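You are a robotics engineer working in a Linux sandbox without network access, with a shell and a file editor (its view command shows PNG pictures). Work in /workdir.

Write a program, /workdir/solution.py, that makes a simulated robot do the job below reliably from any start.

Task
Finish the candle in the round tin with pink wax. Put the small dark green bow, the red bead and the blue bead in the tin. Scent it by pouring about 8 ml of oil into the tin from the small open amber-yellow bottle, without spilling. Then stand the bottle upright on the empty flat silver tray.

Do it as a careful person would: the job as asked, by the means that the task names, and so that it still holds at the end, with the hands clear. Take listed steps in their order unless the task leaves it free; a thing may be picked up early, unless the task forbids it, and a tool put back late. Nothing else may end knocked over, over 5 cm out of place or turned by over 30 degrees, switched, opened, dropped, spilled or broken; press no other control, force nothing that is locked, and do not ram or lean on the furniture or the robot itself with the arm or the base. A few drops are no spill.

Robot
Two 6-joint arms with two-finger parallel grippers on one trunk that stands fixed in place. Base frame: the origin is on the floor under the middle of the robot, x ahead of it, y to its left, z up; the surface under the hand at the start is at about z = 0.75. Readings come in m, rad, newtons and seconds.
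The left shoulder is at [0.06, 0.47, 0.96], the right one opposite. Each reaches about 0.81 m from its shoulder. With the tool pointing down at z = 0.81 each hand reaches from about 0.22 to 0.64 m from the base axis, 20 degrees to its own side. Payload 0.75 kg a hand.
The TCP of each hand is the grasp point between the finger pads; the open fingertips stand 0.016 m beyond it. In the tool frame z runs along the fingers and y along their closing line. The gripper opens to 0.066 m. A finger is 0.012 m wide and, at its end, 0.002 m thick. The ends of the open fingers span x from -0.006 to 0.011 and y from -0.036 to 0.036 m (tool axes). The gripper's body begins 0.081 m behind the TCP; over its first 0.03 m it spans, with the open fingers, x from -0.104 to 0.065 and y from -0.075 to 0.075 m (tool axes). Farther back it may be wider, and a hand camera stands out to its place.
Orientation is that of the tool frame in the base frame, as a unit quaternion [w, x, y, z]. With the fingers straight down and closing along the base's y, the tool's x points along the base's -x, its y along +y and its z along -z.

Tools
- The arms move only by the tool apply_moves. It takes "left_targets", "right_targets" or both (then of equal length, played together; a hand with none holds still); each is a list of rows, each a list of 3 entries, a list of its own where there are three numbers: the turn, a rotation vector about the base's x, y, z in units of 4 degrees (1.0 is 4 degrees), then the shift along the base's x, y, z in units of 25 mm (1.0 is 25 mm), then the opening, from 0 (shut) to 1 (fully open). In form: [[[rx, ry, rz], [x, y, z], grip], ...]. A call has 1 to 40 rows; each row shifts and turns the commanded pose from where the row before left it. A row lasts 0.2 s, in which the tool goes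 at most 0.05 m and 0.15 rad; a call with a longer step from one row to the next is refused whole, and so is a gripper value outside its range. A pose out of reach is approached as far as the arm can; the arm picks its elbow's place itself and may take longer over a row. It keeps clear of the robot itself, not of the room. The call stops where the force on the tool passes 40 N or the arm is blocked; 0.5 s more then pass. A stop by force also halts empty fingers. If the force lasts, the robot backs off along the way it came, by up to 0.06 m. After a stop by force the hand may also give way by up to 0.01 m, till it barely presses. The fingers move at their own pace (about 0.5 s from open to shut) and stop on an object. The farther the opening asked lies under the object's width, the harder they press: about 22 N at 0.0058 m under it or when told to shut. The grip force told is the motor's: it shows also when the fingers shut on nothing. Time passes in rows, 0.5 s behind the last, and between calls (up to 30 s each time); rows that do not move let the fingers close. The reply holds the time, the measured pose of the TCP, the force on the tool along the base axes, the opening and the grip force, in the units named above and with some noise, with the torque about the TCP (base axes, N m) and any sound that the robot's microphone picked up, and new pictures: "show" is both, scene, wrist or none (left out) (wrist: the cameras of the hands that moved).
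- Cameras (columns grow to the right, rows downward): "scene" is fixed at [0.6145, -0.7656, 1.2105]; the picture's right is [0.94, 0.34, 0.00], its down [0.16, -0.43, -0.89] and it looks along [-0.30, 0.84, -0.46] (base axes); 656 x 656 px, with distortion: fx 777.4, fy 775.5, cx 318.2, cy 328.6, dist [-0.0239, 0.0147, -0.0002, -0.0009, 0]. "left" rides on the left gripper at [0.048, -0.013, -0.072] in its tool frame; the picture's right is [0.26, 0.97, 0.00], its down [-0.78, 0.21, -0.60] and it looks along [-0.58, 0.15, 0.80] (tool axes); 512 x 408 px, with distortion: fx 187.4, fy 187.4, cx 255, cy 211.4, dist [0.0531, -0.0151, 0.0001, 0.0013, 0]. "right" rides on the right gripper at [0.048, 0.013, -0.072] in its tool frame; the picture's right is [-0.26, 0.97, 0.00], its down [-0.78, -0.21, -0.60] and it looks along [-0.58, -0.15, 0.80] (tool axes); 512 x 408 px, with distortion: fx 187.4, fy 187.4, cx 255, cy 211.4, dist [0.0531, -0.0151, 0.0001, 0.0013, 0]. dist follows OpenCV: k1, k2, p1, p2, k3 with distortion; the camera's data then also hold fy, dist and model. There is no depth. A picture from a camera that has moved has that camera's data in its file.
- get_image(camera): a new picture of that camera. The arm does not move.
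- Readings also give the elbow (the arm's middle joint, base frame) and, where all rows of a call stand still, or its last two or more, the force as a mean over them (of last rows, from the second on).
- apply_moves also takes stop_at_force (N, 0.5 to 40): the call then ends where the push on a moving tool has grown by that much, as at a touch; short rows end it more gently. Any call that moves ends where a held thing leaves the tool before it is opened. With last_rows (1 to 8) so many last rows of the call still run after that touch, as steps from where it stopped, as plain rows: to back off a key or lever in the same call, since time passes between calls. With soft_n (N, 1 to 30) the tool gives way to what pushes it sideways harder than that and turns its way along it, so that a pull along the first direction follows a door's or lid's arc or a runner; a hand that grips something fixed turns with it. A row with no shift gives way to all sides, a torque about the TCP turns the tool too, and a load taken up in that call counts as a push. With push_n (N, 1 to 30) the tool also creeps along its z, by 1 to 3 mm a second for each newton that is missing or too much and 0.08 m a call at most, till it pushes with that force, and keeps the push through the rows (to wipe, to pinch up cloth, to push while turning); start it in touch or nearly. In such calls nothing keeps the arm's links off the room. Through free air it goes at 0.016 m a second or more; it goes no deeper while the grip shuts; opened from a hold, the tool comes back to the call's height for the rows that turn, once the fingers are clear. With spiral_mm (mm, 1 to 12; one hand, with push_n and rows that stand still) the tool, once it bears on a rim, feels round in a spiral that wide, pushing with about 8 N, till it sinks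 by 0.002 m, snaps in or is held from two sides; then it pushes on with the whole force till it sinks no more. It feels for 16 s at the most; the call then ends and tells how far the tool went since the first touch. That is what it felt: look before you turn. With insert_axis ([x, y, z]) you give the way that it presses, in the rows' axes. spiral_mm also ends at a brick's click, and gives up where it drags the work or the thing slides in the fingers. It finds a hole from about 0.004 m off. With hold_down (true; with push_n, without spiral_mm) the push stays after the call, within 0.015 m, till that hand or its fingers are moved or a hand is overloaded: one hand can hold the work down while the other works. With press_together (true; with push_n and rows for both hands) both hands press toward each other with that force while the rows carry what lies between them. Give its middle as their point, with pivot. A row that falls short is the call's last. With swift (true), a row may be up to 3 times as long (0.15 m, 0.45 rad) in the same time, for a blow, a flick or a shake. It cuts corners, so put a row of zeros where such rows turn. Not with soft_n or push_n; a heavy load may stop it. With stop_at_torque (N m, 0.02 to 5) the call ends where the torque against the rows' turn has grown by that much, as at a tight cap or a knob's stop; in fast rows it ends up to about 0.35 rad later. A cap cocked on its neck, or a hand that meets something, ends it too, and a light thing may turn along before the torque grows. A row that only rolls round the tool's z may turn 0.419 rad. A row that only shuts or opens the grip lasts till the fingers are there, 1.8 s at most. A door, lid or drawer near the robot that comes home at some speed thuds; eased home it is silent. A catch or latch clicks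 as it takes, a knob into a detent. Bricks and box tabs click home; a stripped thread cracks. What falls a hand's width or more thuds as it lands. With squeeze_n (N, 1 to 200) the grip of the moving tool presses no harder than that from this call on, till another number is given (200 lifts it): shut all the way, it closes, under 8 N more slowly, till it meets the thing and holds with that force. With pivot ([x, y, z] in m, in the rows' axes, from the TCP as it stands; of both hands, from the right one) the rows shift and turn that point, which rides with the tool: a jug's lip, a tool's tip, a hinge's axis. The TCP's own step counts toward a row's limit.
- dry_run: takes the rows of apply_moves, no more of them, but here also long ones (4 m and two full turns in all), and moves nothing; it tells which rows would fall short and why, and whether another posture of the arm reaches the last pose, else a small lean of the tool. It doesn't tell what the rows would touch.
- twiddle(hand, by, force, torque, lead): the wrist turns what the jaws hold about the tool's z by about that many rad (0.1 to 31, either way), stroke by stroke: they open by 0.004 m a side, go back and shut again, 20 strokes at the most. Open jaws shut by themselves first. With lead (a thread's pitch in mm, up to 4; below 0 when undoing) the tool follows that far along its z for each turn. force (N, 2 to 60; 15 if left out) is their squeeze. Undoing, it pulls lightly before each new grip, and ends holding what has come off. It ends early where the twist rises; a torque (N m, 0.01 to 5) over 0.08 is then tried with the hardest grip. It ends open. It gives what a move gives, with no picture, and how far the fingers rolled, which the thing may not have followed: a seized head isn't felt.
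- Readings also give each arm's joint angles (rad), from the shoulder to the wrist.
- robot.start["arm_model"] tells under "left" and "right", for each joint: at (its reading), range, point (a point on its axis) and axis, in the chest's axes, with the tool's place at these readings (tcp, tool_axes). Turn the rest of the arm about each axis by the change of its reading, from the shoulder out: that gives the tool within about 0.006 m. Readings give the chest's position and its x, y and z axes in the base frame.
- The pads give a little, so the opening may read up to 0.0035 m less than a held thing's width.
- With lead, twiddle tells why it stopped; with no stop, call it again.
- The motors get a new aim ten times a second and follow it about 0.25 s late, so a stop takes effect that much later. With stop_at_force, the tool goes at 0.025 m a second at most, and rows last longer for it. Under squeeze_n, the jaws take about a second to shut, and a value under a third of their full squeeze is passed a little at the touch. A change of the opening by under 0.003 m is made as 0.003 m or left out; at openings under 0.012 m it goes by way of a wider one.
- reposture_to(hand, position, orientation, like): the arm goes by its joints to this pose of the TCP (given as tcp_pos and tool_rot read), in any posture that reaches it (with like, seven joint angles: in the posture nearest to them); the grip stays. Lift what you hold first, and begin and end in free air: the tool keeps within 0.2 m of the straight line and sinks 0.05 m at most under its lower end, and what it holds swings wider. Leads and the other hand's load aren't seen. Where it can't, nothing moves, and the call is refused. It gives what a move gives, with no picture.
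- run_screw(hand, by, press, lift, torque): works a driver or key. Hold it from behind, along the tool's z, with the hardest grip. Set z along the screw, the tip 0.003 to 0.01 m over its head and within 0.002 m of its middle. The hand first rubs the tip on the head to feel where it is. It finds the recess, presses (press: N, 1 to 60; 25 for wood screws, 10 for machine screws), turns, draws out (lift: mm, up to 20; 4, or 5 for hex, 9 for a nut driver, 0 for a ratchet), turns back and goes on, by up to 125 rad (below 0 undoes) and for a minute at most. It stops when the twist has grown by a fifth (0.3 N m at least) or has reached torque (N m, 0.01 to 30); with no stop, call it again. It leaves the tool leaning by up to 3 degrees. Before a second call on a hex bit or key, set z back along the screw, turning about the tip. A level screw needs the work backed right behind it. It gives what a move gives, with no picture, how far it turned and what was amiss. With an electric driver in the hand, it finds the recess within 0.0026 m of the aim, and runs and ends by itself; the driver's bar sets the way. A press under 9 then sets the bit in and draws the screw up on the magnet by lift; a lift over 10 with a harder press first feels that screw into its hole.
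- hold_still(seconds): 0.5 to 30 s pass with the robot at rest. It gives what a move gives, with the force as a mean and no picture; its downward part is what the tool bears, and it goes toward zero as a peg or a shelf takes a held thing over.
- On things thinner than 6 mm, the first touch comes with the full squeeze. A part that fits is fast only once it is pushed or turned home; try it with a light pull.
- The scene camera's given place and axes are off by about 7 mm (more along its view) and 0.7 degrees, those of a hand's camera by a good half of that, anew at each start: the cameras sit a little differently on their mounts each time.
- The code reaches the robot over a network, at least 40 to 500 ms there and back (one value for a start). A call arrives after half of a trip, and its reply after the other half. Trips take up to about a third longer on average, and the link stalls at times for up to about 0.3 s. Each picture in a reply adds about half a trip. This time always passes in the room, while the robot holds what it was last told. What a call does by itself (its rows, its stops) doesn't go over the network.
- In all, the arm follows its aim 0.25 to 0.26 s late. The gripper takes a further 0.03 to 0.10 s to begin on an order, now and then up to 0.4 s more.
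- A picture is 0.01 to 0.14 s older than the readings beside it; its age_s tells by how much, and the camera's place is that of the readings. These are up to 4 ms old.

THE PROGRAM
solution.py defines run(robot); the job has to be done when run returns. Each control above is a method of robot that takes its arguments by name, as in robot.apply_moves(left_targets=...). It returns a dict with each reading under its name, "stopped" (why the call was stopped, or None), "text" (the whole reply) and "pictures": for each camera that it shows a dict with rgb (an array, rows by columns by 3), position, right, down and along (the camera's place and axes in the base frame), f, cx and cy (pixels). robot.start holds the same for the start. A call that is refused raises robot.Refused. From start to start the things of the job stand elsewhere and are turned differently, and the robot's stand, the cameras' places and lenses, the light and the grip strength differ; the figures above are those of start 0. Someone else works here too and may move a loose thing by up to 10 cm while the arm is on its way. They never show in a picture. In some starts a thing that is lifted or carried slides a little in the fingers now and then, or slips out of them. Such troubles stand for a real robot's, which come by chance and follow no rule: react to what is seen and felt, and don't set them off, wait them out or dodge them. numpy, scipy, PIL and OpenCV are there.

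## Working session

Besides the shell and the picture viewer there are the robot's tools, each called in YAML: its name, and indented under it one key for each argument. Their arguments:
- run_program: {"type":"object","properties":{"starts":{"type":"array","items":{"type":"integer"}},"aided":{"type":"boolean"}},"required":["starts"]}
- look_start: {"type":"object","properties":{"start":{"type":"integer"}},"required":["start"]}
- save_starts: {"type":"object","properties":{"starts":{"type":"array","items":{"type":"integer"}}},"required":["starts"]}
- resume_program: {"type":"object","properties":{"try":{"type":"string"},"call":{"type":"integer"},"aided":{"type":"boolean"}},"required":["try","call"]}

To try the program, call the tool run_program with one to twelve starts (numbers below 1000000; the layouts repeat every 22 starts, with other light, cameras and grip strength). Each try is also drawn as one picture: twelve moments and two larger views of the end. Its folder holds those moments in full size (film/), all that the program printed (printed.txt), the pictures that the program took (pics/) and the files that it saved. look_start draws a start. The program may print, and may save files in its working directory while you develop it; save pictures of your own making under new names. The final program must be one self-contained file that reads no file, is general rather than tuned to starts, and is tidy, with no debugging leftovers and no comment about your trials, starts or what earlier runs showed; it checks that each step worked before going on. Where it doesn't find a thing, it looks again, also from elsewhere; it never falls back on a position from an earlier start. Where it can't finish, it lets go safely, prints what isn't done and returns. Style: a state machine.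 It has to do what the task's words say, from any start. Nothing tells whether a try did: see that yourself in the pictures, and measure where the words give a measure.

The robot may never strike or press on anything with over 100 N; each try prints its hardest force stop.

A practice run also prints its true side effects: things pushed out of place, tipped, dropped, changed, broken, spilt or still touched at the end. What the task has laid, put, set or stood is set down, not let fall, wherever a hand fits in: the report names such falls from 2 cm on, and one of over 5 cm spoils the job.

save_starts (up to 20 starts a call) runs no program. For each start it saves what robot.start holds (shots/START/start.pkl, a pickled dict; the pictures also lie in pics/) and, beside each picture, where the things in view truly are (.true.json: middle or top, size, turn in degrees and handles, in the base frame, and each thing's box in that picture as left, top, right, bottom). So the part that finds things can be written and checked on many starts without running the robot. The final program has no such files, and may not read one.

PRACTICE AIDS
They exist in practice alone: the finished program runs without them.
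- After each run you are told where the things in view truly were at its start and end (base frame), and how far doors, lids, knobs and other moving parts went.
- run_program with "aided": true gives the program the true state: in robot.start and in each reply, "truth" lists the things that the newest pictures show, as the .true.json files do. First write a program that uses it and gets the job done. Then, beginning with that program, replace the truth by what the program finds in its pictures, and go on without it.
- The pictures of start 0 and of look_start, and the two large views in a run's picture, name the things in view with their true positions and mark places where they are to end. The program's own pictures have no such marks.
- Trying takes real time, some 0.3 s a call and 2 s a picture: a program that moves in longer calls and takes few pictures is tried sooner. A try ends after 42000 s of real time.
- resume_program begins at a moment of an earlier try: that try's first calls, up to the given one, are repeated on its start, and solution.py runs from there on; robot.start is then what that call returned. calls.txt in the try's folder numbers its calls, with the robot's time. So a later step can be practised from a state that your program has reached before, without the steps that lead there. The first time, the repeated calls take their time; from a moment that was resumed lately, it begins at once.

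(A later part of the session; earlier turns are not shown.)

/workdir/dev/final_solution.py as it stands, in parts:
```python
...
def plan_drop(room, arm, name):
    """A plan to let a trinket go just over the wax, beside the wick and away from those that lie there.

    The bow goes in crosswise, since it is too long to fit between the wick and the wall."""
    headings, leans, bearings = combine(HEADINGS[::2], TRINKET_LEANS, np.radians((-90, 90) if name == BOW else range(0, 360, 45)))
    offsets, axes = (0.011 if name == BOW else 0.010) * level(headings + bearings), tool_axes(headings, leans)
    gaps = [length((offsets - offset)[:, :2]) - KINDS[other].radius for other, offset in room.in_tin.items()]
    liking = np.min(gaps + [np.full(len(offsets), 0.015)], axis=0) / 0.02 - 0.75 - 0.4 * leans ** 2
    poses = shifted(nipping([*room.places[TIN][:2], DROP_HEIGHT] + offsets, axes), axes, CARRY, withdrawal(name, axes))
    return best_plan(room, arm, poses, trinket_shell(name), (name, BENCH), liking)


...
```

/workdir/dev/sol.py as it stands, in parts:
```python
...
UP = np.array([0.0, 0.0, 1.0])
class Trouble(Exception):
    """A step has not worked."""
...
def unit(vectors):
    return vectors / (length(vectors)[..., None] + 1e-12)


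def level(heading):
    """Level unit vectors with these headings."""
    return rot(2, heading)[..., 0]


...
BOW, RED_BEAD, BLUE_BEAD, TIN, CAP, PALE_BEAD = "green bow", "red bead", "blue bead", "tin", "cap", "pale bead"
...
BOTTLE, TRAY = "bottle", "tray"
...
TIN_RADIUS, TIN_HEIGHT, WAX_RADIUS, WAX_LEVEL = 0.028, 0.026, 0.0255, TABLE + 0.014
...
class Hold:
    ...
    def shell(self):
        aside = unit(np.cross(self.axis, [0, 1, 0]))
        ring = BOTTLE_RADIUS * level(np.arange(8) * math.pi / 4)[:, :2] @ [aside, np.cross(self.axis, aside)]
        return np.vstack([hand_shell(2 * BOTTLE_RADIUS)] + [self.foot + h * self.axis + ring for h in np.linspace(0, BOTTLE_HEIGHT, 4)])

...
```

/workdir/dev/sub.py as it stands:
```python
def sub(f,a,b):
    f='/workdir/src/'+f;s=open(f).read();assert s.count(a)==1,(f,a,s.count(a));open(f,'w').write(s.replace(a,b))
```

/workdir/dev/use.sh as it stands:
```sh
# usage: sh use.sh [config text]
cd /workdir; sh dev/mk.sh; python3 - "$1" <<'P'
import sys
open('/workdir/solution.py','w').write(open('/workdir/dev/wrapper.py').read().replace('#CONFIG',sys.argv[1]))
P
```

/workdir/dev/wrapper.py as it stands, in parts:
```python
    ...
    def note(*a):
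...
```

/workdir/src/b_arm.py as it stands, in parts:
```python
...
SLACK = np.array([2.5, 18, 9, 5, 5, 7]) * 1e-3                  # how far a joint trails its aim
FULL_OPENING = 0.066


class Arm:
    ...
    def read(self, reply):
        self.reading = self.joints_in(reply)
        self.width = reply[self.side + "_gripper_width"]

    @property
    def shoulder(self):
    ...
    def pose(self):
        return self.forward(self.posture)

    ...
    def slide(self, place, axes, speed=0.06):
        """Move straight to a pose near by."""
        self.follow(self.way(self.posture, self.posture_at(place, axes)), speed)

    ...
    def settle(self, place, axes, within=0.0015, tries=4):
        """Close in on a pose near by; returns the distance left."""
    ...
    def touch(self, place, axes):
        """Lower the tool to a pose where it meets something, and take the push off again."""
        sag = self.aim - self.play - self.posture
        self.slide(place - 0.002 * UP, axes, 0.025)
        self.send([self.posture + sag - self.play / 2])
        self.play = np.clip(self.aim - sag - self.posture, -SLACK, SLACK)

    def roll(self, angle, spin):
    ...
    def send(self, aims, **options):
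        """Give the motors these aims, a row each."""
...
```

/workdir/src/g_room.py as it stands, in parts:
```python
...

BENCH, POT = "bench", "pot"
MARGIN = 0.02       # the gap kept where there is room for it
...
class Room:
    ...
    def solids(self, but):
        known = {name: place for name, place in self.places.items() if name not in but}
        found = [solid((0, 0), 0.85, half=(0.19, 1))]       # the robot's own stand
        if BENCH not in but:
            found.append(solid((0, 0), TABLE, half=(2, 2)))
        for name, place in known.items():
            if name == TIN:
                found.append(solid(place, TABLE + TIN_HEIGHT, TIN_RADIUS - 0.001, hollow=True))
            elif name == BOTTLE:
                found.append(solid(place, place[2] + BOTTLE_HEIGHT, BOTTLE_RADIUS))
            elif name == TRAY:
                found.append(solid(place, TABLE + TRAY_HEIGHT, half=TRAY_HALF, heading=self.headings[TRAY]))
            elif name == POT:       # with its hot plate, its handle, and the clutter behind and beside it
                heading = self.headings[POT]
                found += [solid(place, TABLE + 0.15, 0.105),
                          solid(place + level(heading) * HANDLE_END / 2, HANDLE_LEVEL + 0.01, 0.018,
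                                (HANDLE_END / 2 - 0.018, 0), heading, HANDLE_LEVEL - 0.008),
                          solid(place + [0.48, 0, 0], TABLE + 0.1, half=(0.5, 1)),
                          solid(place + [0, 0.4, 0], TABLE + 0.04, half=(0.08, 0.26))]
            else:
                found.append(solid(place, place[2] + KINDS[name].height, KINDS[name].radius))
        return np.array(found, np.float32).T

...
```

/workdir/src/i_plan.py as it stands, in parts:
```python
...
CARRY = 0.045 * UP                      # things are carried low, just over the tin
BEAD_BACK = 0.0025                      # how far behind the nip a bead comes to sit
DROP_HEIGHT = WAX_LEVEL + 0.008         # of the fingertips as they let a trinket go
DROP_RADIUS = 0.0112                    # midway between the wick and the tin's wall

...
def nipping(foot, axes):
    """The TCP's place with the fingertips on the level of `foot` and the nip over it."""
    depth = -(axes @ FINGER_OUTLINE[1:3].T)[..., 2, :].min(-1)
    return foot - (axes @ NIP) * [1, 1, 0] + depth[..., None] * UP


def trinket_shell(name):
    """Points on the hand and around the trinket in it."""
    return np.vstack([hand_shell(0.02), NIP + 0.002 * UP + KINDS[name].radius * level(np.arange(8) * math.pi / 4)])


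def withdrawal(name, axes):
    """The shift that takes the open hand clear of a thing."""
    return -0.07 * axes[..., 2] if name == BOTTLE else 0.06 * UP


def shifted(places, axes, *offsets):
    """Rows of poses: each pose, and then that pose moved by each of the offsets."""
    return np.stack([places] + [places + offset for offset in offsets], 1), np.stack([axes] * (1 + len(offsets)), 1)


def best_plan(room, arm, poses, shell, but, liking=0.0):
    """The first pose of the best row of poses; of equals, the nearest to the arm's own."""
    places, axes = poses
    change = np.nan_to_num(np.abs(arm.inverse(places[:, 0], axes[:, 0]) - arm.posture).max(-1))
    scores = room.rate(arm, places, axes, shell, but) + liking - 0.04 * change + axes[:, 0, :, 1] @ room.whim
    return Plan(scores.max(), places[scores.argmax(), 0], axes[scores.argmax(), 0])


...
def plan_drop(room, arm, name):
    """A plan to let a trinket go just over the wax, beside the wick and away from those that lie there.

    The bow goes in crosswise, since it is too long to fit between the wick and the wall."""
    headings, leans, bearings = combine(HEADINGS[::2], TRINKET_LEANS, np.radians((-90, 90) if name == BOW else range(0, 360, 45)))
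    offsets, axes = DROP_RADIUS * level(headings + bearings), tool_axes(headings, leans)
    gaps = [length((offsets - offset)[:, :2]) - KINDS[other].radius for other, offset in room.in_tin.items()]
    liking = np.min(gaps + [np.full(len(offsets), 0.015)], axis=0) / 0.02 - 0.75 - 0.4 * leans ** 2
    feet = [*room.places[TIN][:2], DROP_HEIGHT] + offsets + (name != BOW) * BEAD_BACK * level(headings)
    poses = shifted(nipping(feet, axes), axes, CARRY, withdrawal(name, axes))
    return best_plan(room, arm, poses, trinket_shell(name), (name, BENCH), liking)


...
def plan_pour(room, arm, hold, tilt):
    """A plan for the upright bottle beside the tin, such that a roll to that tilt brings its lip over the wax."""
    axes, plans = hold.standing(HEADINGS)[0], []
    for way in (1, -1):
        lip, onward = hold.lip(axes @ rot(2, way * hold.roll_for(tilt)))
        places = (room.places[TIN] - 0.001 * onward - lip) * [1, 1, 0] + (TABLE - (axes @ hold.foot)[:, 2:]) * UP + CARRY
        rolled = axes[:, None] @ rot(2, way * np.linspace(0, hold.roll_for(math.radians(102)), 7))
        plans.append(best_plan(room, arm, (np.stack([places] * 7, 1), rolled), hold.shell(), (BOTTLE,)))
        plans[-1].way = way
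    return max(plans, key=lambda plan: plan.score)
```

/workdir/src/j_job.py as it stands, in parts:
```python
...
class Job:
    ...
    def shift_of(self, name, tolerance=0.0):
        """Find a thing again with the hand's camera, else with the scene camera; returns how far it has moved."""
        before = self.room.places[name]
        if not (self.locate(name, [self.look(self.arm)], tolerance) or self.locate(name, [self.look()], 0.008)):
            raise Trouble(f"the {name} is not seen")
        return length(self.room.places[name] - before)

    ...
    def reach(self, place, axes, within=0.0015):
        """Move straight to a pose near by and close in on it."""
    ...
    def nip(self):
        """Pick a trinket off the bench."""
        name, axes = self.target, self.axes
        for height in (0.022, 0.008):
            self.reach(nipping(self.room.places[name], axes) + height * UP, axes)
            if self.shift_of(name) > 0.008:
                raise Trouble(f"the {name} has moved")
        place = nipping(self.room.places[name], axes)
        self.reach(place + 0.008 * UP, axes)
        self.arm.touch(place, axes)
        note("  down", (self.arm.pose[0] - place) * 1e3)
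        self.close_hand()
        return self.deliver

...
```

```bash
cd /workdir/dev; cat > ed.py <<'EOF'
from sub import sub
sub('i_plan.py', '''BEAD_BACK = 0.0025                      # how far behind the nip a bead comes to sit
DROP_HEIGHT = WAX_LEVEL + 0.008         # of the fingertips as they let a trinket go
''', '''NIP_SHORT = 0.002                       # the hand hangs lower than it reads, so a trinket is this much nearer than it looks
DROP_HEIGHT = WAX_LEVEL + 0.011         # of the fingertips as they let a trinket go: just clear of the wick
''')
sub('i_plan.py', '''    feet = [*room.places[TIN][:2], DROP_HEIGHT] + offsets + (name != BOW) * BEAD_BACK * level(headings)
    poses = shifted(nipping(feet, axes), axes, CARRY, withdrawal(name, axes))
    return best_plan(room, arm, poses, trinket_shell(name), (name, BENCH), liking)
''', '''    poses = shifted(nipping([*room.places[TIN][:2], DROP_HEIGHT] + offsets, axes), axes, CARRY, withdrawal(name, axes))
    return best_plan(room, arm, poses, trinket_shell(name), (name, BENCH, TIN_INSIDE), liking)
''')
sub('i_plan.py', "hold.shell(), (BOTTLE,)))", "hold.shell(), (BOTTLE, TIN_INSIDE)))")
sub('g_room.py', 'BENCH, POT = "bench", "pot"', 'BENCH, POT, TIN_INSIDE = "bench", "pot", "inside of the tin"')
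sub('g_room.py', "hollow=True))", "hollow=TIN_INSIDE in but))")
sub('b_arm.py', '''FULL_OPENING = 0.066
''', '''FULL_OPENING = 0.066
FRICTION = 8.0                                                  # the most newtons that a free descent reads as a push
''')
sub('b_arm.py', '''        self.width = reply[self.side + "_gripper_width"]
''', '''        self.width = reply[self.side + "_gripper_width"]
        self.push = reply[self.side + "_ft_force"][2]
''')
sub('b_arm.py', '''        """Lower the tool to a pose where it meets something, and take the push off again."""
        sag = self.aim - self.play - self.posture
        self.slide(place - 0.002 * UP, axes, 0.025)
        self.send([self.posture + sag - self.play / 2])
        self.play = np.clip(self.aim - sag - self.posture, -SLACK, SLACK)
''', '''        """Lower the tool to a pose where it meets something, and take the push off again; returns the height of that."""
        sag = self.aim - self.play - self.posture
        self.slide(place - 0.002 * UP, axes, 0.025)
        for _ in range(2):
            if self.push < FRICTION and self.pose[0][2] > place[2] + 0.001:
                self.settle(place - 0.002 * UP, axes, tries=1)
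        height = self.pose[0][2]
        self.send([self.posture + sag - self.play / 2])
        self.play = np.clip(self.aim - sag - self.posture, -SLACK, SLACK)
        return height
''')
sub('j_job.py', '''        for height in (0.022, 0.008):
            self.reach(nipping(self.room.places[name], axes) + height * UP, axes)
            if self.shift_of(name) > 0.008:
                raise Trouble(f"the {name} has moved")
        place = nipping(self.room.places[name], axes)
        self.reach(place + 0.008 * UP, axes)
        self.arm.touch(place, axes)
        note("  down", (self.arm.pose[0] - place) * 1e3)
''', '''        short = NIP_SHORT * unit(axes[:, 0] * [1, 1, 0])
        for height in (0.022, 0.008):
            self.reach(nipping(self.room.places[name] + short, axes) + height * UP, axes)
            if self.shift_of(name) > 0.008:
                raise Trouble(f"the {name} has moved")
        place = nipping(self.room.places[name] + short, axes)
        self.reach(place + 0.008 * UP, axes)
        height = self.arm.touch(place, axes)
        note("  touched", (height - place[2]) * 1e3, (self.arm.pose[0] - place) * 1e3)
        self.arm.settle(np.r_[place[:2], height], axes, 0.002, 3)
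        note("  down", (self.arm.pose[0] - place) * 1e3, self.arm.push)
''')
EOF
python3 ed.py; sh use.sh ""; awk '/== nip green/{f=1} /== (recover|deliver)/{f=0} f' ../runs/032_start101/out.txt | head -8 | cut -c1-120; python3 hist.py 032_start101 "green bow,cap" | head -8
```

```text
== nip green bow right call 43 cpu 11
  reach [-0.35 -0.09 -1.47]
  see green bow right [ 541.37 -359.02] moved [68.43  6.05] 2.0
TROUBLE the green bow has moved
== nip green bow right call 95 cpu 18
  reach [-0.53 -0.38 -0.46]
  see green bow right [ 535.09 -358.63] moved [-0.68 -0.02] 1.85
  reach [-0.96 -0.83 -0.4 ]
0  green bow [ 467. -367.  752.] 0
0  cap [360. -90. 757.] 0
44 nip:green bow green bow [ 533. -360.  752.] 0
103 nip:green bow green bow [ 535. -357.  753.] 0
104 nip:green bow green bow [ 537. -357.  795.] 1
106 drop:green bow green bow [ 492. -138.  794.] 1
108 drop:green bow green bow [ 494. -137.  790.] 1
109 drop:green bow green bow [ 493. -137.  768.] 1
```

```bash
cd /workdir; ls; cat solution.py | head -30; wc -l src/*.py; ls dev
```

```text
dev
pics
runs
shots
solution.py
src
start0
viz
import sys
sys.path.insert(0,'/workdir/dev')
import sol, numpy as np, time, pickle, os
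from rec import Rec
np.set_printoptions(precision=2,suppress=True,linewidth=200)
RESUME=None
def patch(job):pass

def run(robot):
    robot=Rec(robot);f=open('out.txt','w',buffering=1);t0=time.process_time();states={}
    def note(*a):
        if a[0]=='==':
            robot.tag=a[1]+':'+str(a[2])
            states.setdefault(robot.n,pickle.dumps((a[1],{k:v for k,v in job.__dict__.items() if k not in('robot','arms','arm') and not callable(v)},[{k:v for k,v in x.__dict__.items() if k!='robot'} for x in job.arms],job.arms.index(job.arm))))
            pickle.dump(states,open('states.pkl','wb'))
        print(*a,*(['call',robot.n,'cpu %.0f'%(time.process_time()-t0)] if a[0]=='==' else []),file=f)
        if a[0]=='  POUR' and robot.start.get('truth'):
            t={t['name']:t for t in robot.get_image(camera='scene')['truth']}
            b,n=t.get('yellow fragrance oil bottle'),t.get('candle tin')
            if b and n:
                arm=job.arm;p,R=arm.pose;ax=R@job.hold.axis;h=sol.unit(ax*[1,1,0]);c=np.array(b['centre'])
                lip=c+ax*sol.BOTTLE_HEIGHT/2-[0,0,sol.NECK_RADIUS];d=lip-n['centre']
                print('  TRUE tilt',b['tilt'],'lip onward %.1f aside %.1f over rim %.1f'%(d@h*1e3,np.cross(h,d)[2]*1e3,(lip[2]-.776)*1e3),file=f)
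    sol.note=note
    if RESUME:robot.start={**robot.start,'pictures':{}}
    job=sol.Job(robot)
    if RESUME:
        name,d,arms,i=pickle.loads(pickle.load(open(f'/workdir/runs/{RESUME[0]}/states.pkl','rb'))[RESUME[1]])
        job.__dict__.update(d);job.arm=job.arms[i]
        for a,x in zip(job.arms,arms):a.__dict__.update(x)
   65 src/a_head.py
  168 src/b_arm.py
  128 src/c_view.py
  109 src/d_blobs.py
   46 src/e_calib.py
  159 src/f_large.py
  127 src/g_room.py
  113 src/h_oil.py
  117 src/i_plan.py
  488 src/j_job.py
 1520 total
__pycache__
an1.py
an2.py
an3.py
an4.py
an5.py
arm0.py
b1.py
b2.py
b3.py
b4.py
base.py
bowfalse.py
bowrest.py
brief.py
cache
cal.pkl
cmd.py
cov.py
cover.py
cover2.py
cover3.py
cover4.py
crops.py
droploop.py
dropviews.py
ed.py
fallback_021.py
fallback_029.py
final.py
final_solution.py
fing.py
fing2.py
fing3.pkl
fing3.py
g1.py
g2.py
g3.py
g4.py
g5.py
hist.py
holdcmp.py
kin.py
map.npz
mk.sh
mkmap.py
nips.py
off.py
oil.py
oilset.py
ov.py
ov2.py
ov3.py
ov4.py
ov5.py
ov6.py
ov7.py
ov8.py
ov9.py
picv.py
plot.py
pnp0.py
pv.py
rec.py
reg.py
rel.py
relall.pkl
relall.py
relseq.py
relstat.py
rt.py
sheet.py
sol.py
st.py
sub.py
svcache.py
svev.py
svev2.py
svopt.py
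t1.py
t10.py
t11.py
t12.py
t2.py
t3.py
t4.py
t5.py
t6.py
t7.py
t8.py
t9.py
tab.py
tinmove.py
touch.py
touch2.py
tr.py
use.sh
v1.py
vw.py
waxset.py
wrapper.py
```

```bash
cd /workdir; cat src/j_job.py
```

```text
# ---------------------------------------------------------------------------------------------
# The job

DOSE, DOSE_SLACK, MOST_OIL = 8.0, 0.6, 30.0
CLEAR_LEVEL, FAINT_LEVEL = 0.65, 0.48       # the match of the oil's outline that one gauging needs, or two that agree
MOST_STEPS, MOST_TROUBLES, MOST_DRAUGHTS, MOST_LOOKS = 200, 10, 16, 5

# Poses for looking over the bench from above all that stands on it: x, y, and heading and lean in degrees.
LOOKOUTS = {
    "right": ((0.4, -0.4, -90, 0), (0.45, -0.3, -30, 0), (0.55, -0.2, 0, 30), (0.45, -0.15, -30, 0), (0.35, -0.05, -30, 30),
              (0.3, -0.05, 30, 0), (0.45, -0.15, 30, 0), (0.3, -0.2, 30, 30), (0.4, -0.3, 60, 30), (0.4, -0.2, 110, 20)),
    "left": ((0.48, 0.25, 30, 0), (0.45, 0.15, 30, 0), (0.45, 0.15, -30, 0), (0.5, 0.1, -30, 30), (0.3, 0.1, 0, 0),
             (0.3, -0.1, -60, 30), (0.3, 0.05, -90, 45), (0.35, 0.05, -120, 0)),
}
LOOKOUT_LEVEL = TABLE + 0.205


class Job:
    """The state machine. Each state is a method that returns the next; any Trouble leads to `recover`."""

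    def __init__(self, robot):
        self.robot, self.room = robot, Room()
        self.arms = [Arm(robot, "right"), Arm(robot, "left")]
        self.gains = {camera: white_balance(picture["rgb"]) for camera, picture in robot.start["pictures"].items()}
        self.scene_errors, self.calibrated = np.zeros(6), False
        self.bare = None                    # places on the bench with nothing around them
        self.arm = self.arms[0]             # the one at work
        self.target = None                  # the thing that it works on
        self.axes = None                    # the tool's axes for taking that
        self.holding, self.hold = False, PLAIN_HOLD
        self.full = self.left = None        # the oil in the bottle at first and now
        self.tilted = None                  # the tool's axes in a draught that hasn't been gauged yet
        self.tilt_error = 0.0               # how much more tilt the oil needs than reckoned
        self.bow_let_in = None              # where in the tin the bow went, which can sink out of sight
        self.on_tray = False
        self.troubles = self.troubles_at_lift = self.draughts = 0

    def run(self):
        state, steps = self.survey, 0
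        while state:
            steps += 1
            if steps == MOST_STEPS:
                state = self.give_up
            try:
                note("==", state.__name__, self.target, self.arm.side)
                state = state()
            except (Trouble, self.robot.Refused) as trouble:
                print(f"{state.__name__}: {trouble}")
                note("TROUBLE", trouble)
                self.troubles += 1
                state = None if state == self.give_up else self.recover if self.troubles < MOST_TROUBLES else self.give_up
        for name in TRINKETS:
            if name not in self.room.in_tin:
                print(f"not done: the {name} is not in the tin")
        print(f"{'not done: ' * self.needs_oil}{self.poured:.1f} ml of {DOSE:.0f} ml of oil are poured")
        if not self.on_tray:
            print("not done: the bottle does not stand on the tray")

    @property
    def poured(self):
        return 0.0 if self.full is None else self.full - self.left

    @property
    def needs_oil(self):
        return bool(self.poured < DOSE - DOSE_SLACK)

    # ----- Looking

    def look(self, arm=None):
        camera = arm.side if arm else "scene"
        picture = self.robot.get_image(camera=camera)["pictures"][camera]
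        view = View(picture, self.gains[camera], arm.errors if arm else self.scene_errors, arm)
        for place, axes, width in [] if arm else [(*other.pose, other.width) for other in self.arms]:
            finger = FINGER_SHELL + [0, width / 2, 0]
            for part in (HAND_SHELL, finger, finger * [1, -1, 1]):
                view.hide(view.project(place + part @ axes.T))
        return view

    def locate(self, name, views, tolerance=0.0):
        """Look for a thing near its last place, or anywhere if it has none; note a change over `tolerance`."""
        known = self.room.places.get(name)
        near, within = (BENCH_MIDDLE, BENCH_REACH) if known is None else (known, 0.125)
        place, heading = None, 0.0
        if name == TRAY:
            place, heading, match = find_tray(views)
            found = match > 0.5
        elif name in ROUND:
            place, match = find_round(name, views, near, within)
            found = match > (0.28 if known is not None and length(place - known) < 0.006 else 0.42)
        else:
            seen = find_small(name, views, near, within)
            found = seen is not None
            if found:
                place, heading = seen.place, seen.heading
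        note("  see" if found else "  NOT SEEN", name, views[0].arm.side if views[0].arm else "scene", place is not None and place[:2] * 1e3, "moved", known is not None and place is not None and (place - near)[:2] * 1e3, round(float(match if name in (TRAY, *ROUND) else seen.strength if seen else 0), 2))
        if found and (known is None or length((place - known)[:2]) > tolerance):
            self.room.places[name], self.room.headings[name] = np.r_[place[:2], TABLE], heading
        return found

    def shift_of(self, name, tolerance=0.0):
        """Find a thing again with the hand's camera, else with the scene camera; returns how far it has moved."""
        before = self.room.places[name]
        if not (self.locate(name, [self.look(self.arm)], tolerance) or self.locate(name, [self.look()], 0.008)):
            raise Trouble(f"the {name} is not seen")
        return length(self.room.places[name] - before)

    def watch(self):
        """Notice from the scene camera whether anything has been moved."""
        view = self.look()
        for name in (BOTTLE, TIN, TRAY, *TRINKETS):
            if name in self.room.places:
                self.locate(name, [view], 0.02 if name == TRAY else 0.012)

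    def look_into_tin(self, view, names):
        for name in names:
            place = find_in_wax(name, view, self.room.places[TIN])
            if place is not None:
                self.room.in_tin[name] = place - self.room.places[TIN]

    def check_hold(self):
        least, most = (0.024, 0.038) if self.target == BOTTLE else (0.003, 0.023)
        self.holding = least < self.arm.width < most
        if not self.holding:
            raise Trouble(f"the {self.target} is not in the hand")

    def refit_hold(self):
        """See how the bottle sits in the fingers now; returns the picture."""
        self.check_hold()
        view = self.look(self.arm)
        hold, match = find_hold(view)
        note("  hold", tool_axes(0, BOTTLE_LEAN) @ (hold.foot + BOTTLE_GRIP * hold.axis) * 1e3, np.degrees(tool_axes(0, BOTTLE_LEAN) @ hold.axis)[:2], round(match, 2), self.arm.width)
        if match < 0.33:
            raise Trouble("the bottle is not seen in the hand")
        self.hold = hold
        return view

    def gauge_oil(self):
        """Let the oil come to rest and see how much is left, if need be over bare bench."""
        left = math.inf
        for again in (False, True):
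            if again:
                self.carry_aside(self.arm)
            self.arm.wait(2.4)
            views, before = [self.refit_hold(), self.look(self.arm)], left
            left, match = oil_volume(views, self.hold, MOST_OIL if self.full is None else self.left + 1.5)
            note("  OIL", round(left, 2), round(match, 2), "expected")
            clear = match > (FAINT_LEVEL if abs(left - before) < 0.4 else CLEAR_LEVEL)
            if clear:
                break
        if self.tilted is None:
            if match < 0.3:
                raise Trouble("the level of the oil is not seen")
            self.full = left
        elif clear:
            self.tilt_error = min(self.hold.tilt(self.tilted) - tilt_keeping(left), self.tilt_error + 0.02)
        else:       # a shallow puddle has no clear outline, so go by the tilt
            left = min(self.left, kept_at(self.hold.tilt(self.tilted) - self.tilt_error))
        self.left, self.tilted = left, None

    # ----- Moving

    def travel(self, place, axes):
        """Go to a pose by a way that is clear of everything."""
        arm, with_bottle = self.arm, self.holding and self.target == BOTTLE
        shell = self.hold.shell() if with_bottle else hand_shell(max(arm.opening, arm.width))
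        path = self.room.route(arm, arm.posture_at(place, axes), shell, 0.02 if self.holding else 0.2,
                               self.hold.axis if with_bottle else None)
        arm.follow(path, 0.1 if self.holding else 0.15)
        note("  travel", len(path), (arm.pose[0] - place) * 1e3, arm.posture, "top", arm.forward(path)[0][:, 2].max().round(3))

    def reach(self, place, axes, within=0.0015):
        """Move straight to a pose near by and close in on it."""
        if length(place - self.arm.pose[0]) > 0.008:
            self.arm.slide(place, axes)
        left = self.arm.settle(place, axes, within)
        note("  reach", (self.arm.pose[0] - place) * 1e3)
        if left > 0.008:
            raise Trouble(f"the {self.arm.side} hand does not get to its place")

    def withdraw(self):
        place, axes = self.arm.pose
        self.arm.slide(place + withdrawal(self.target, axes), axes)

    def park(self):
        place = np.array([0.3, -0.45 * self.arm.mirror, 1.0])
        if length(self.arm.pose[0] - place) > 0.03:
            self.travel(place, tool_axes(0, 0))

    def use(self, arm):
        if arm is not self.arm:
            self.park()
            self.arm = arm

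    def close_hand(self):
        self.arm.grip(0, squeeze_n=25 if self.target == BOTTLE else 15)
        note("  closed", self.arm.width)
        self.check_hold()
        del self.room.places[self.target]
        self.troubles_at_lift = self.troubles
        place, axes = self.arm.pose
        self.arm.slide(place + CARRY, axes)
        self.check_hold()

    def open_hand(self, opening=None):
        self.holding = False
        self.arm.grip(opening or (FULL_OPENING if self.target == BOTTLE else TRINKET_OPENING))

    def set_down(self, plan):
        """Lower the load from over its place till it stands, let go and draw back."""
        self.reach(plan.place + 0.008 * UP, plan.axes, 0.003)
        self.arm.touch(plan.place, plan.axes)
        note("  down", (self.arm.pose[0] - plan.place) * 1e3)
        self.check_hold()
        place, axes = self.arm.pose
        self.room.places[self.target] = np.r_[(place + axes @ (self.hold.foot if self.target == BOTTLE else NIP))[:2], TABLE]
        self.open_hand()
        self.withdraw()

    def carry_aside(self, taker):
        """Carry the load over bare bench where the arm `taker` could take it; returns the plan to set it down."""
        anchors = [self.arm.pose[0]] if taker is self.arm else [self.arm.shoulder, taker.shoulder]
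        spots = self.bare[np.argsort(length(self.bare[:, None] - anchors).max(1))[:40]]
        taking = np.array([plan_take(self.room, taker, self.target, spot).score for spot in spots])
        plan = plan_set(self.room, self.arm, self.target, self.hold, spots, taking)
        if not plan:
            raise Trouble(f"there is no place to put the {self.target} down")
        self.travel(plan.place + CARRY, plan.axes)
        return plan

    # ----- States

    def survey(self):
        """Look over the whole bench with all cameras."""
        views = []
        self.use(self.arms[0])
        for arm in self.arms[::-1]:
            self.use(arm)
            arm.opening = FULL_OPENING
            for x, y, heading, lean in LOOKOUTS[arm.side]:
                self.travel(np.array([x, y, LOOKOUT_LEVEL]), tool_axes(math.radians(heading), math.radians(lean)))
                views.append(self.look(arm))
        self.park()
        views.append(self.look())
        if not self.calibrated:
            calibrate(self.arms, views)
            self.calibrated = True
            note("  errors", *[a.errors * 1e3 for a in self.arms], self.scene_errors * 1e3)
        room = self.room
        room.places = {}
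        room.places[POT], room.headings[POT], match = find_pot(views)
        note("  pot", room.places[POT], np.degrees(room.headings[POT]), match)
        if match < 0.5:
            del room.places[POT]
        missing = [name for name in (TIN, BOTTLE, TRAY) if not self.locate(name, views)]
        if missing:
            raise Trouble("not seen: " + ", ".join(missing))
        for name in (CAP, PALE_BEAD, *TRINKETS):
            if name in room.in_tin or self.locate(name, views) and length(room.places[name] - room.places[TIN]) > TIN_RADIUS:
                continue
            room.places.pop(name, None)
            if name in TRINKETS:
                above = [view for view in views[:-1] if view.shows(room.places[TIN])]
                self.look_into_tin(min(above or views, key=lambda view: length((view.place - room.places[TIN])[:2])), [name])
                if name == BOW and name not in room.in_tin and self.bow_let_in is not None:
                    print(f"the {name} was let into the wax and is seen nowhere else: it is taken to have sunk")
                    room.in_tin[name] = self.bow_let_in
                if name not in room.in_tin:
                    raise Trouble(f"the {name} is not seen")
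        grid = chart(TABLE)
        wood = cv2.blur(1.0 * (overhead(views, woodiness, grid) > 0.4), (19, 19))
        self.bare = grid[::8, ::8][wood[::8, ::8] > 0.93]
        return self.choose

    def choose(self):
        """Decide what to take next, and with which arm: best with one that can do all that follows."""
        room = self.room
        waiting = [name for name in TRINKETS if name not in room.in_tin] + [BOTTLE] * (self.needs_oil or not self.on_tray)
        if not waiting:
            return self.park
        self.target = name = waiting[0]
        self.watch()

        def worth(arm):
            if name == BOTTLE:
                onward = [plan_pour(room, arm, PLAIN_HOLD, math.pi / 2)] * self.needs_oil + [plan_stand(room, arm, PLAIN_HOLD)]
            else:
                onward = [plan_drop(room, arm, name)]
            taking = plan_take(room, arm, name, room.places[name])
            note("  worth", arm.side, np.array([plan.score for plan in [taking, *onward]]))
            return taking.score + sum(max(plan.score, floor) for plan, floor in zip(onward, (-3, -0.5)))

        self.use(max(self.arms, key=worth))
        return self.approach

    def approach(self):
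        """Bring the open hand near the target and see whether it is still there."""
        name = self.target
        for _ in range(MOST_LOOKS):
            plan = plan_take(self.room, self.arm, name, self.room.places[name])
            if not plan:
                raise Trouble(f"the {name} is out of reach")
            self.axes, self.arm.opening = plan.axes, FULL_OPENING if name == BOTTLE else TRINKET_OPENING
            self.travel(plan.place + withdrawal(name, plan.axes), plan.axes)
            if self.shift_of(name) < (0.02 if name == BOTTLE else 0.012):
                return self.grasp if name == BOTTLE else self.nip
        raise Trouble(f"the {name} does not stay in place")

    def nip(self):
        """Pick a trinket off the bench."""
        name, axes = self.target, self.axes
        short = NIP_SHORT * unit(axes[:, 0] * [1, 1, 0])
        for height in (0.022, 0.008):
            self.reach(nipping(self.room.places[name] + short, axes) + height * UP, axes)
            if self.shift_of(name) > 0.008:
                raise Trouble(f"the {name} has moved")
        place = nipping(self.room.places[name] + short, axes)
        self.reach(place + 0.008 * UP, axes)
        height = self.arm.touch(place, axes)
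        note("  touched", (height - place[2]) * 1e3, (self.arm.pose[0] - place) * 1e3)
        self.arm.settle(np.r_[place[:2], height], axes, 0.002, 3)
        note("  down", (self.arm.pose[0] - place) * 1e3, self.arm.push)
        self.close_hand()
        return self.deliver

    def grasp(self):
        """Take the bottle by its sides and lift it."""
        axes, foot = self.axes, self.room.places[BOTTLE]
        for back in (0.035, 0.0):
            self.reach(foot - axes @ PLAIN_HOLD.foot - back * axes[:, 2], axes)
            view = self.look(self.arm)
            hold, match = fit_hold(view, Hold((foot - view.tool[0]) @ view.tool[1], view.tool[1][2]),
                                   np.array([0.005, 0.004, 0.003, 0.02, 0.02]))
            note("  fit", (view.from_tool(hold.foot) - foot) * 1e3, round(match, 2))
            if match < 0.33:
                raise Trouble("the bottle is not between the fingers")
            foot = view.from_tool(hold.foot)
        self.reach(foot - axes @ PLAIN_HOLD.foot, axes)
        self.hold, self.on_tray = PLAIN_HOLD, False
        self.close_hand()
        self.refit_hold()
        return self.deliver

    def deliver(self):
        """See that the way is as it was, and go on with what the load is for."""
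        self.watch()
        return self.drop if self.target != BOTTLE else self.pour if self.needs_oil else self.stand

    def drop(self):
        """Carry the trinket to the tin, put it in and see that it lies there, or the bow at least nowhere else."""
        room, name = self.room, self.target
        for _ in range(MOST_LOOKS):
            plan, tin = plan_drop(room, self.arm, name), room.places[TIN]
            if not plan:
                return self.hand_over
            if name == BOW:
                self.bow_let_in = plan.place + plan.axes @ NIP - tin
            self.travel(plan.place + 0.02 * UP, plan.axes)
            self.check_hold()
            if self.shift_of(TIN) < 0.008:
                break
        else:
            raise Trouble("the tin does not stay in place")
        place = plan.place + room.places[TIN] - tin
        self.reach(place + 0.02 * UP, plan.axes, 0.002)
        self.reach(place, plan.axes, 0.002)
        self.check_hold()
        self.open_hand(self.arm.width + 0.006)
        self.arm.slide(place + 0.045 * UP, plan.axes)
        self.open_hand()
        self.look_into_tin(self.look(self.arm), [name, *room.in_tin])
        if name in room.in_tin:
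            return self.choose
        if name == BOW:
            return self.survey
        raise Trouble(f"the {name} is not seen in the tin")

    def pour(self):
        """Pour one draught and see what is left; the first aims at half of the dose."""
        arm = self.arm
        if self.full is None or self.tilted is not None:
            self.gauge_oil()
        if not self.needs_oil or self.draughts >= MOST_DRAUGHTS:
            return self.stand
        keep = self.left - (DOSE - self.poured) * (1 if self.poured > 1 else 0.5)
        tilt = min(tilt_keeping(keep) + self.tilt_error, math.radians(104))
        for _ in range(MOST_LOOKS):
            if self.hold.slipping:
                return self.regrip
            plan = plan_pour(self.room, arm, self.hold, tilt)
            if not plan:
                return self.hand_over
            if length(plan.place - arm.pose[0]) > 0.012 or length(turn_of(plan.axes @ arm.pose[1].T)) > 0.1:
                self.travel(plan.place, plan.axes)
                self.refit_hold()
            elif self.shift_of(TIN, 0.005) == 0:
                break
        else:
            raise Trouble("the tin does not stay in place")
        self.reach(plan.place, plan.axes, 0.003)
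        self.draughts += 1
        rolled = self.hold.roll_for(min(tilt, tilt_keeping(self.left)) - 0.2)
        arm.roll(plan.way * rolled, 0.6)
        place, axes = arm.pose
        more = self.hold.roll_for(tilt) - self.hold.roll_for(self.hold.tilt(axes))
        miss = (place + self.hold.lip(axes @ rot(2, plan.way * more))[0] - self.room.places[TIN])[:2]
        note("  half", (place - plan.place) * 1e3, "miss", miss * 1e3)
        if length(miss) > 0.013:
            raise Trouble("the lip is not over the tin")
        self.tilted = axes @ rot(2, plan.way * more)
        arm.roll(plan.way * more, 0.2)
        arm.wait(2)
        self.tilted = arm.pose[1]
        note("  POUR", np.degrees([tilt, self.hold.tilt(self.tilted), self.tilt_error]), "from", round(self.left, 2), "keep", round(keep, 2), "lip", (arm.pose[0] + self.hold.lip(arm.pose[1])[0] - self.room.places[TIN]) * 1e3)
        arm.roll(-plan.way * (rolled + more), 0.5)
        note("  back", (arm.pose[0] - plan.place) * 1e3)
        return self.pour

    def stand(self):
        """Stand the bottle on the tray."""
        for _ in range(MOST_LOOKS):
            plan, tray = plan_stand(self.room, self.arm, self.hold), self.room.places[TRAY]
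            if not plan:
                return self.hand_over
            self.travel(plan.place + CARRY, plan.axes)
            foot = self.hold.foot
            self.locate(TRAY, [self.refit_hold(), self.look()], 0.015)
            if self.room.places[TRAY] is tray and length(self.hold.foot - foot) < 0.003:
                self.set_down(plan)
                return self.inspect
        raise Trouble("the tray does not stay in place")

    def hand_over(self):
        """Leave the load to the other arm."""
        self.set_down(self.carry_aside(self.arms[self.arm is self.arms[0]]))
        return self.choose

    def regrip(self):
        """Put the bottle down, to take it anew."""
        self.set_down(self.carry_aside(self.arm))
        return self.choose

    def inspect(self):
        """See that the bottle stands on the tray."""
        room = self.room
        views = [self.look(self.arm)]
        self.park()
        views += [self.look(self.arm), self.look()]
        foot, match = find_round(BOTTLE, views, room.places[BOTTLE], 0.05, TRAY_FLOOR)
        self.locate(TRAY, views[1:], 0.015)
        note("  final", foot * 1e3, match)
        if match < 0.35 or (np.abs((foot - room.places[TRAY]) @ rot(2, room.headings[TRAY]))[:2] > TRAY_HALF - BOTTLE_RADIUS).any():
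            raise Trouble("the bottle is not seen standing on the tray")
        self.on_tray = True
        return self.choose if self.draughts < MOST_DRAUGHTS else None

    def make_safe(self):
        """Have the bottle upright and a load clear of the bench; open and draw back an empty hand."""
        arm = self.arm
        arm.wait(0.6)
        if self.holding and self.target == BOTTLE:
            up = arm.pose[1][2]
            arm.roll(math.atan2(-up[1], -up[0]), 0.5)
        self.holding = self.holding and arm.width > 0.003
        if not self.holding:
            self.open_hand()
        place, axes = arm.pose
        low = place[2] < TABLE + (0.07 if self.holding and self.target == BOTTLE else 0.04 if self.holding else 0.1)
        away = place + (0.03 * UP if self.holding else withdrawal(self.target, axes))
        if low and not np.isnan(arm.inverse(away, axes, RESERVE)).any():
            arm.slide(away, axes)

    def recover(self):
        self.make_safe()
        self.room.whim = 0.15 * level(self.room.random.uniform(0, 2 * math.pi))
        if not self.holding:
            return self.survey
        return self.deliver if self.troubles < self.troubles_at_lift + 2 else self.regrip

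    def give_up(self):
        """Let go safely and get out of the way."""
        self.make_safe()
        if self.holding:
            self.set_down(self.carry_aside(self.arm))
        self.park()


def run(robot):
    Job(robot).run()
```

```bash
cd /workdir; cat src/a_head.py src/b_arm.py
```

```text
"""Finish a candle: put a bow and two beads in the tin, pour oil in, stand the bottle on the tray.

Lengths are in metres, angles in radians, volumes in millilitres, places in the base frame.
"""
import math
from dataclasses import dataclass

import cv2
import numpy as np
from scipy.optimize import least_squares
from scipy.spatial.transform import Rotation

TABLE = 0.75
UP = np.array([0.0, 0.0, 1.0])


class Trouble(Exception):
    """A step has not worked."""


# ---------------------------------------------------------------------------------------------
# Geometry

def rot(axis, angle):
    """Rotation matrices about x, y or z (0, 1, 2) for an array of angles."""
    angle = np.asarray(angle, float)
    i, j = (axis + 1) % 3, (axis + 2) % 3
    out = np.zeros(angle.shape + (3, 3))
    out[..., axis, axis] = 1
    out[..., i, i] = out[..., j, j] = np.cos(angle)
    out[..., j, i], out[..., i, j] = np.sin(angle), -np.sin(angle)
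    return out


def turn(vector):
    return Rotation.from_rotvec(vector).as_matrix()


def turn_of(matrix):
    return Rotation.from_matrix(matrix).as_rotvec()


def length(vectors):
    return np.linalg.norm(vectors, axis=-1)


def unit(vectors):
    return vectors / (length(vectors)[..., None] + 1e-12)


def level(heading):
    """Level unit vectors with these headings."""
    return rot(2, heading)[..., 0]


def lattice(xs, ys, zs):
    """All points with these coordinates, which are given in millimetres."""
    return np.array([(x, y, z) for x in xs for y in ys for z in zs]) * 1e-3


def tool_axes(heading, lean):
    """The tool with its closing line level and its fingers leaning from straight down to `heading`."""
    return rot(2, heading) @ rot(1, math.pi - np.asarray(lean))


# ---------------------------------------------------------------------------------------------
# Arms

UPPER_ARM, FOREARM, HAND = np.array([0.0596, 0.0, 0.3]), 0.3, 0.1997
JOINT_LOW = np.array([-2.9, -1.5, 0.8, -2.9, 0.22, -2.9])      # clear of stops and singular postures
JOINT_HIGH = np.array([2.9, 1.18, 2.95, 2.9, 2.1, 2.9])
RESERVE = np.array([0.1, 0.03, 0.15, 0.1, 0.08, 0.1])           # what short moves may use beyond that
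SLACK = np.array([2.5, 18, 9, 5, 5, 7]) * 1e-3                  # how far a joint trails its aim
FULL_OPENING = 0.066
FRICTION = 8.0                                                  # the most newtons that a free descent reads as a push


class Arm:
    """One arm. A posture is six true joint angles; `errors` holds what the readings lack."""

    def __init__(self, robot, side):
        self.robot, self.side = robot, side
        self.mirror = 1 if side == "right" else -1
        self.errors = np.zeros(15)      # joint offsets, shift of the shoulder, turn and shift of the camera
        self.mount = np.zeros(3)        # that last shift as the fingertips show it
        self.opening = FULL_OPENING
        self.read(robot.start)
        place, axes = self.pose
        if length(turn_of(axes @ tool_axes(0, 0).T)) < 0.03:
            axes = tool_axes(0, 0)      # it has been told to point straight down and only sags
        self.aim, self.play = self.solve(place, axes), np.zeros(6)

    def joints_in(self, reply):
        m = self.mirror
        return np.array(reply[self.side + "_joint angles"])[[0, 1, 3, 4, 5, 6]] * [m, 1, 1, m, 1, m]

    def read(self, reply):
        self.reading = self.joints_in(reply)
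        self.width = reply[self.side + "_gripper_width"]
        self.push = reply[self.side + "_ft_force"][2]

    @property
    def shoulder(self):
        return np.array([0.06, -0.47 * self.mirror, 0.96]) + self.errors[6:9]

    @property
    def posture(self):
        return self.reading + self.errors[:6]

    @property
    def pose(self):
        return self.forward(self.posture)

    def links(self, q):
        """Elbow, wrist and tool axes of postures."""
        axes = rot(2, q[..., 0]) @ rot(1, q[..., 1])
        elbow = self.shoulder + axes @ UPPER_ARM
        axes = axes @ rot(1, q[..., 2])
        wrist = elbow + FOREARM * axes[..., 2]
        return elbow, wrist, axes @ rot(2, q[..., 3]) @ rot(1, q[..., 4]) @ rot(2, q[..., 5])

    def forward(self, q):
        _, wrist, axes = self.links(q)
        return wrist + HAND * axes[..., 2], axes

    def solve(self, place, axes):
        """Postures for tool poses, within the joints' ranges or not."""
        x, y, z = np.moveaxis(place - HAND * axes[..., 2] - self.shoulder, -1, 0)
        upper, kink = length(UPPER_ARM), math.atan2(UPPER_ARM[0], UPPER_ARM[2])
        cosine = (x * x + y * y + z * z - upper ** 2 - FOREARM ** 2) / (2 * upper * FOREARM)
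        bend = np.arccos(np.clip(cosine, -1, 1))
        waist = np.arctan2(y, x)
        pitch = np.arctan2(np.hypot(x, y), z) - np.arctan2(FOREARM * np.sin(bend), upper + FOREARM * np.cos(bend))
        w = np.swapaxes(rot(2, waist) @ rot(1, pitch + bend), -1, -2) @ axes
        return np.stack([waist, pitch - kink, bend + kink, np.arctan2(w[..., 1, 2], w[..., 0, 2]),
                         np.arccos(np.clip(w[..., 2, 2], -1, 1)), np.arctan2(w[..., 2, 1], -w[..., 2, 0])], -1)

    def inverse(self, place, axes, reserve=0.0):
        """Postures for tool poses; NaN where there is none."""
        q = self.solve(place, axes)
        return np.where(((q > JOINT_LOW - reserve) & (q < JOINT_HIGH + reserve)).all(-1, keepdims=True), q, np.nan)

    def way(self, start, goal):
        """Postures between two: with the tool on a straight line where it can be, else with the joints."""
        places, axes = self.forward(np.array([start, goal]))
        swing = turn_of(axes[1] @ axes[0].T)
        share = np.linspace(0, 1, 3 + int(max(length(places[1] - places[0]) / 0.01, np.abs(goal - start).max() / 0.06)))[1:-1, None]
        between = self.inverse(places[0] + share * (places[1] - places[0]), turn(share * swing) @ axes[0])
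        path = np.vstack([start, between, goal])
        return path if np.abs(np.diff(path, axis=0)).max() < 0.25 else np.linspace(start, goal, len(path))

    def posture_at(self, place, axes):
        posture = self.inverse(place, axes, RESERVE)
        if np.isnan(posture).any():
            raise Trouble(f"the {self.side} arm does not reach there")
        return posture

    def slide(self, place, axes, speed=0.06):
        """Move straight to a pose near by."""
        self.follow(self.way(self.posture, self.posture_at(place, axes)), speed)

    def follow(self, path, speed=0.15, spin=0.45, **options):
        """Move through postures, leading each joint by its slack."""
        steps = np.maximum(length(np.diff(self.forward(path)[0], axis=0)) / speed,
                           np.abs(np.diff(path, axis=0)).sum(1) / 2 / spin)
        steps = np.maximum(steps, np.abs(np.diff(path, axis=0)).max(1) / spin)
        clock = np.r_[0, np.cumsum(steps + 1e-9)]
        times = np.linspace(0, clock[-1], 2 + int(clock[-1] / 0.2))
        postures = np.stack([np.interp(times, clock, joint) for joint in path.T], -1)
        sag, lead, aims = self.aim - self.play - self.posture, self.play, []
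        for before, after in zip(postures, postures[1:]):
            lead = np.clip(lead + SLACK * (after - before) / 0.001, -SLACK, SLACK)
            aims.append(after + sag + lead)
        self.send(aims, **options)

    def settle(self, place, axes, within=0.0015, tries=4):
        """Close in on a pose near by; returns the distance left."""
        for _ in range(tries):
            now, now_axes = self.pose
            goal = self.inverse(place, now_axes if length(turn_of(axes @ now_axes.T)) < 0.02 else axes, RESERVE)
            if length(place - now) < within or np.isnan(goal).any():
                break
            gap = goal - self.posture
            worth = np.abs(gap) > np.array([1, 1, 1.5, 4, 3, 6]) * 1e-3
            self.send([self.aim + np.where(worth, 0.85 * gap + np.sign(gap) * SLACK - self.play, -self.play / 2)])
        return length(place - self.pose[0])

    def touch(self, place, axes):
        """Lower the tool to a pose where it meets something, and take the push off again; returns the height of that."""
        sag = self.aim - self.play - self.posture
        self.slide(place - 0.002 * UP, axes, 0.025)
        for _ in range(2):
            if self.push < FRICTION and self.pose[0][2] > place[2] + 0.001:
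                self.settle(place - 0.002 * UP, axes, tries=1)
        height = self.pose[0][2]
        self.send([self.posture + sag - self.play / 2])
        self.play = np.clip(self.aim - sag - self.posture, -SLACK, SLACK)
        return height

    def roll(self, angle, spin):
        """Turn the last joint alone."""
        self.send(self.aim + np.outer(np.linspace(0, angle, 2 + int(abs(angle) / spin / 0.2))[1:], np.eye(6)[5]))

    def wait(self, seconds):
        self.send([self.aim] * round(seconds / 0.2))

    def grip(self, opening, **options):
        self.opening = opening
        self.send([self.aim] * 4, **options)

    def send(self, aims, **options):
        """Give the motors these aims, a row each."""
        aims = np.vstack([self.aim, aims])
        places, axes = self.forward(aims)
        turns = turn_of(axes[1:] @ np.swapaxes(axes[:-1], 1, 2))
        rows = []
        for swing, shift in zip(turns, np.diff(places, axis=0)):
            parts = 1 + int(max(length(swing) / 0.145, length(shift) / 0.048))
            rows += [[(np.degrees(swing) / 4 / parts).tolist(), (shift / 0.025 / parts).tolist(),
                      self.opening / FULL_OPENING]] * parts
        before = self.reading
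        for first in range(0, len(rows), 40):
            reply = self.robot.apply_moves(**{self.side + "_targets": rows[first:first + 40]}, **options)
            self.read(reply)
            if reply["stopped"]:
                self.aim, self.play = self.reading.copy(), np.zeros(6)
                raise Trouble(f"the {self.side} arm stopped: {reply['stopped']}")
        moved = self.reading - before
        self.play = np.clip(self.play + aims[-1] - self.aim - moved, -SLACK, SLACK)
        self.play = np.where(np.abs(moved) > 0.015, np.sign(aims[-1] - aims[max(-4, -len(aims))]) * SLACK, self.play)
        self.aim = aims[-1]
```

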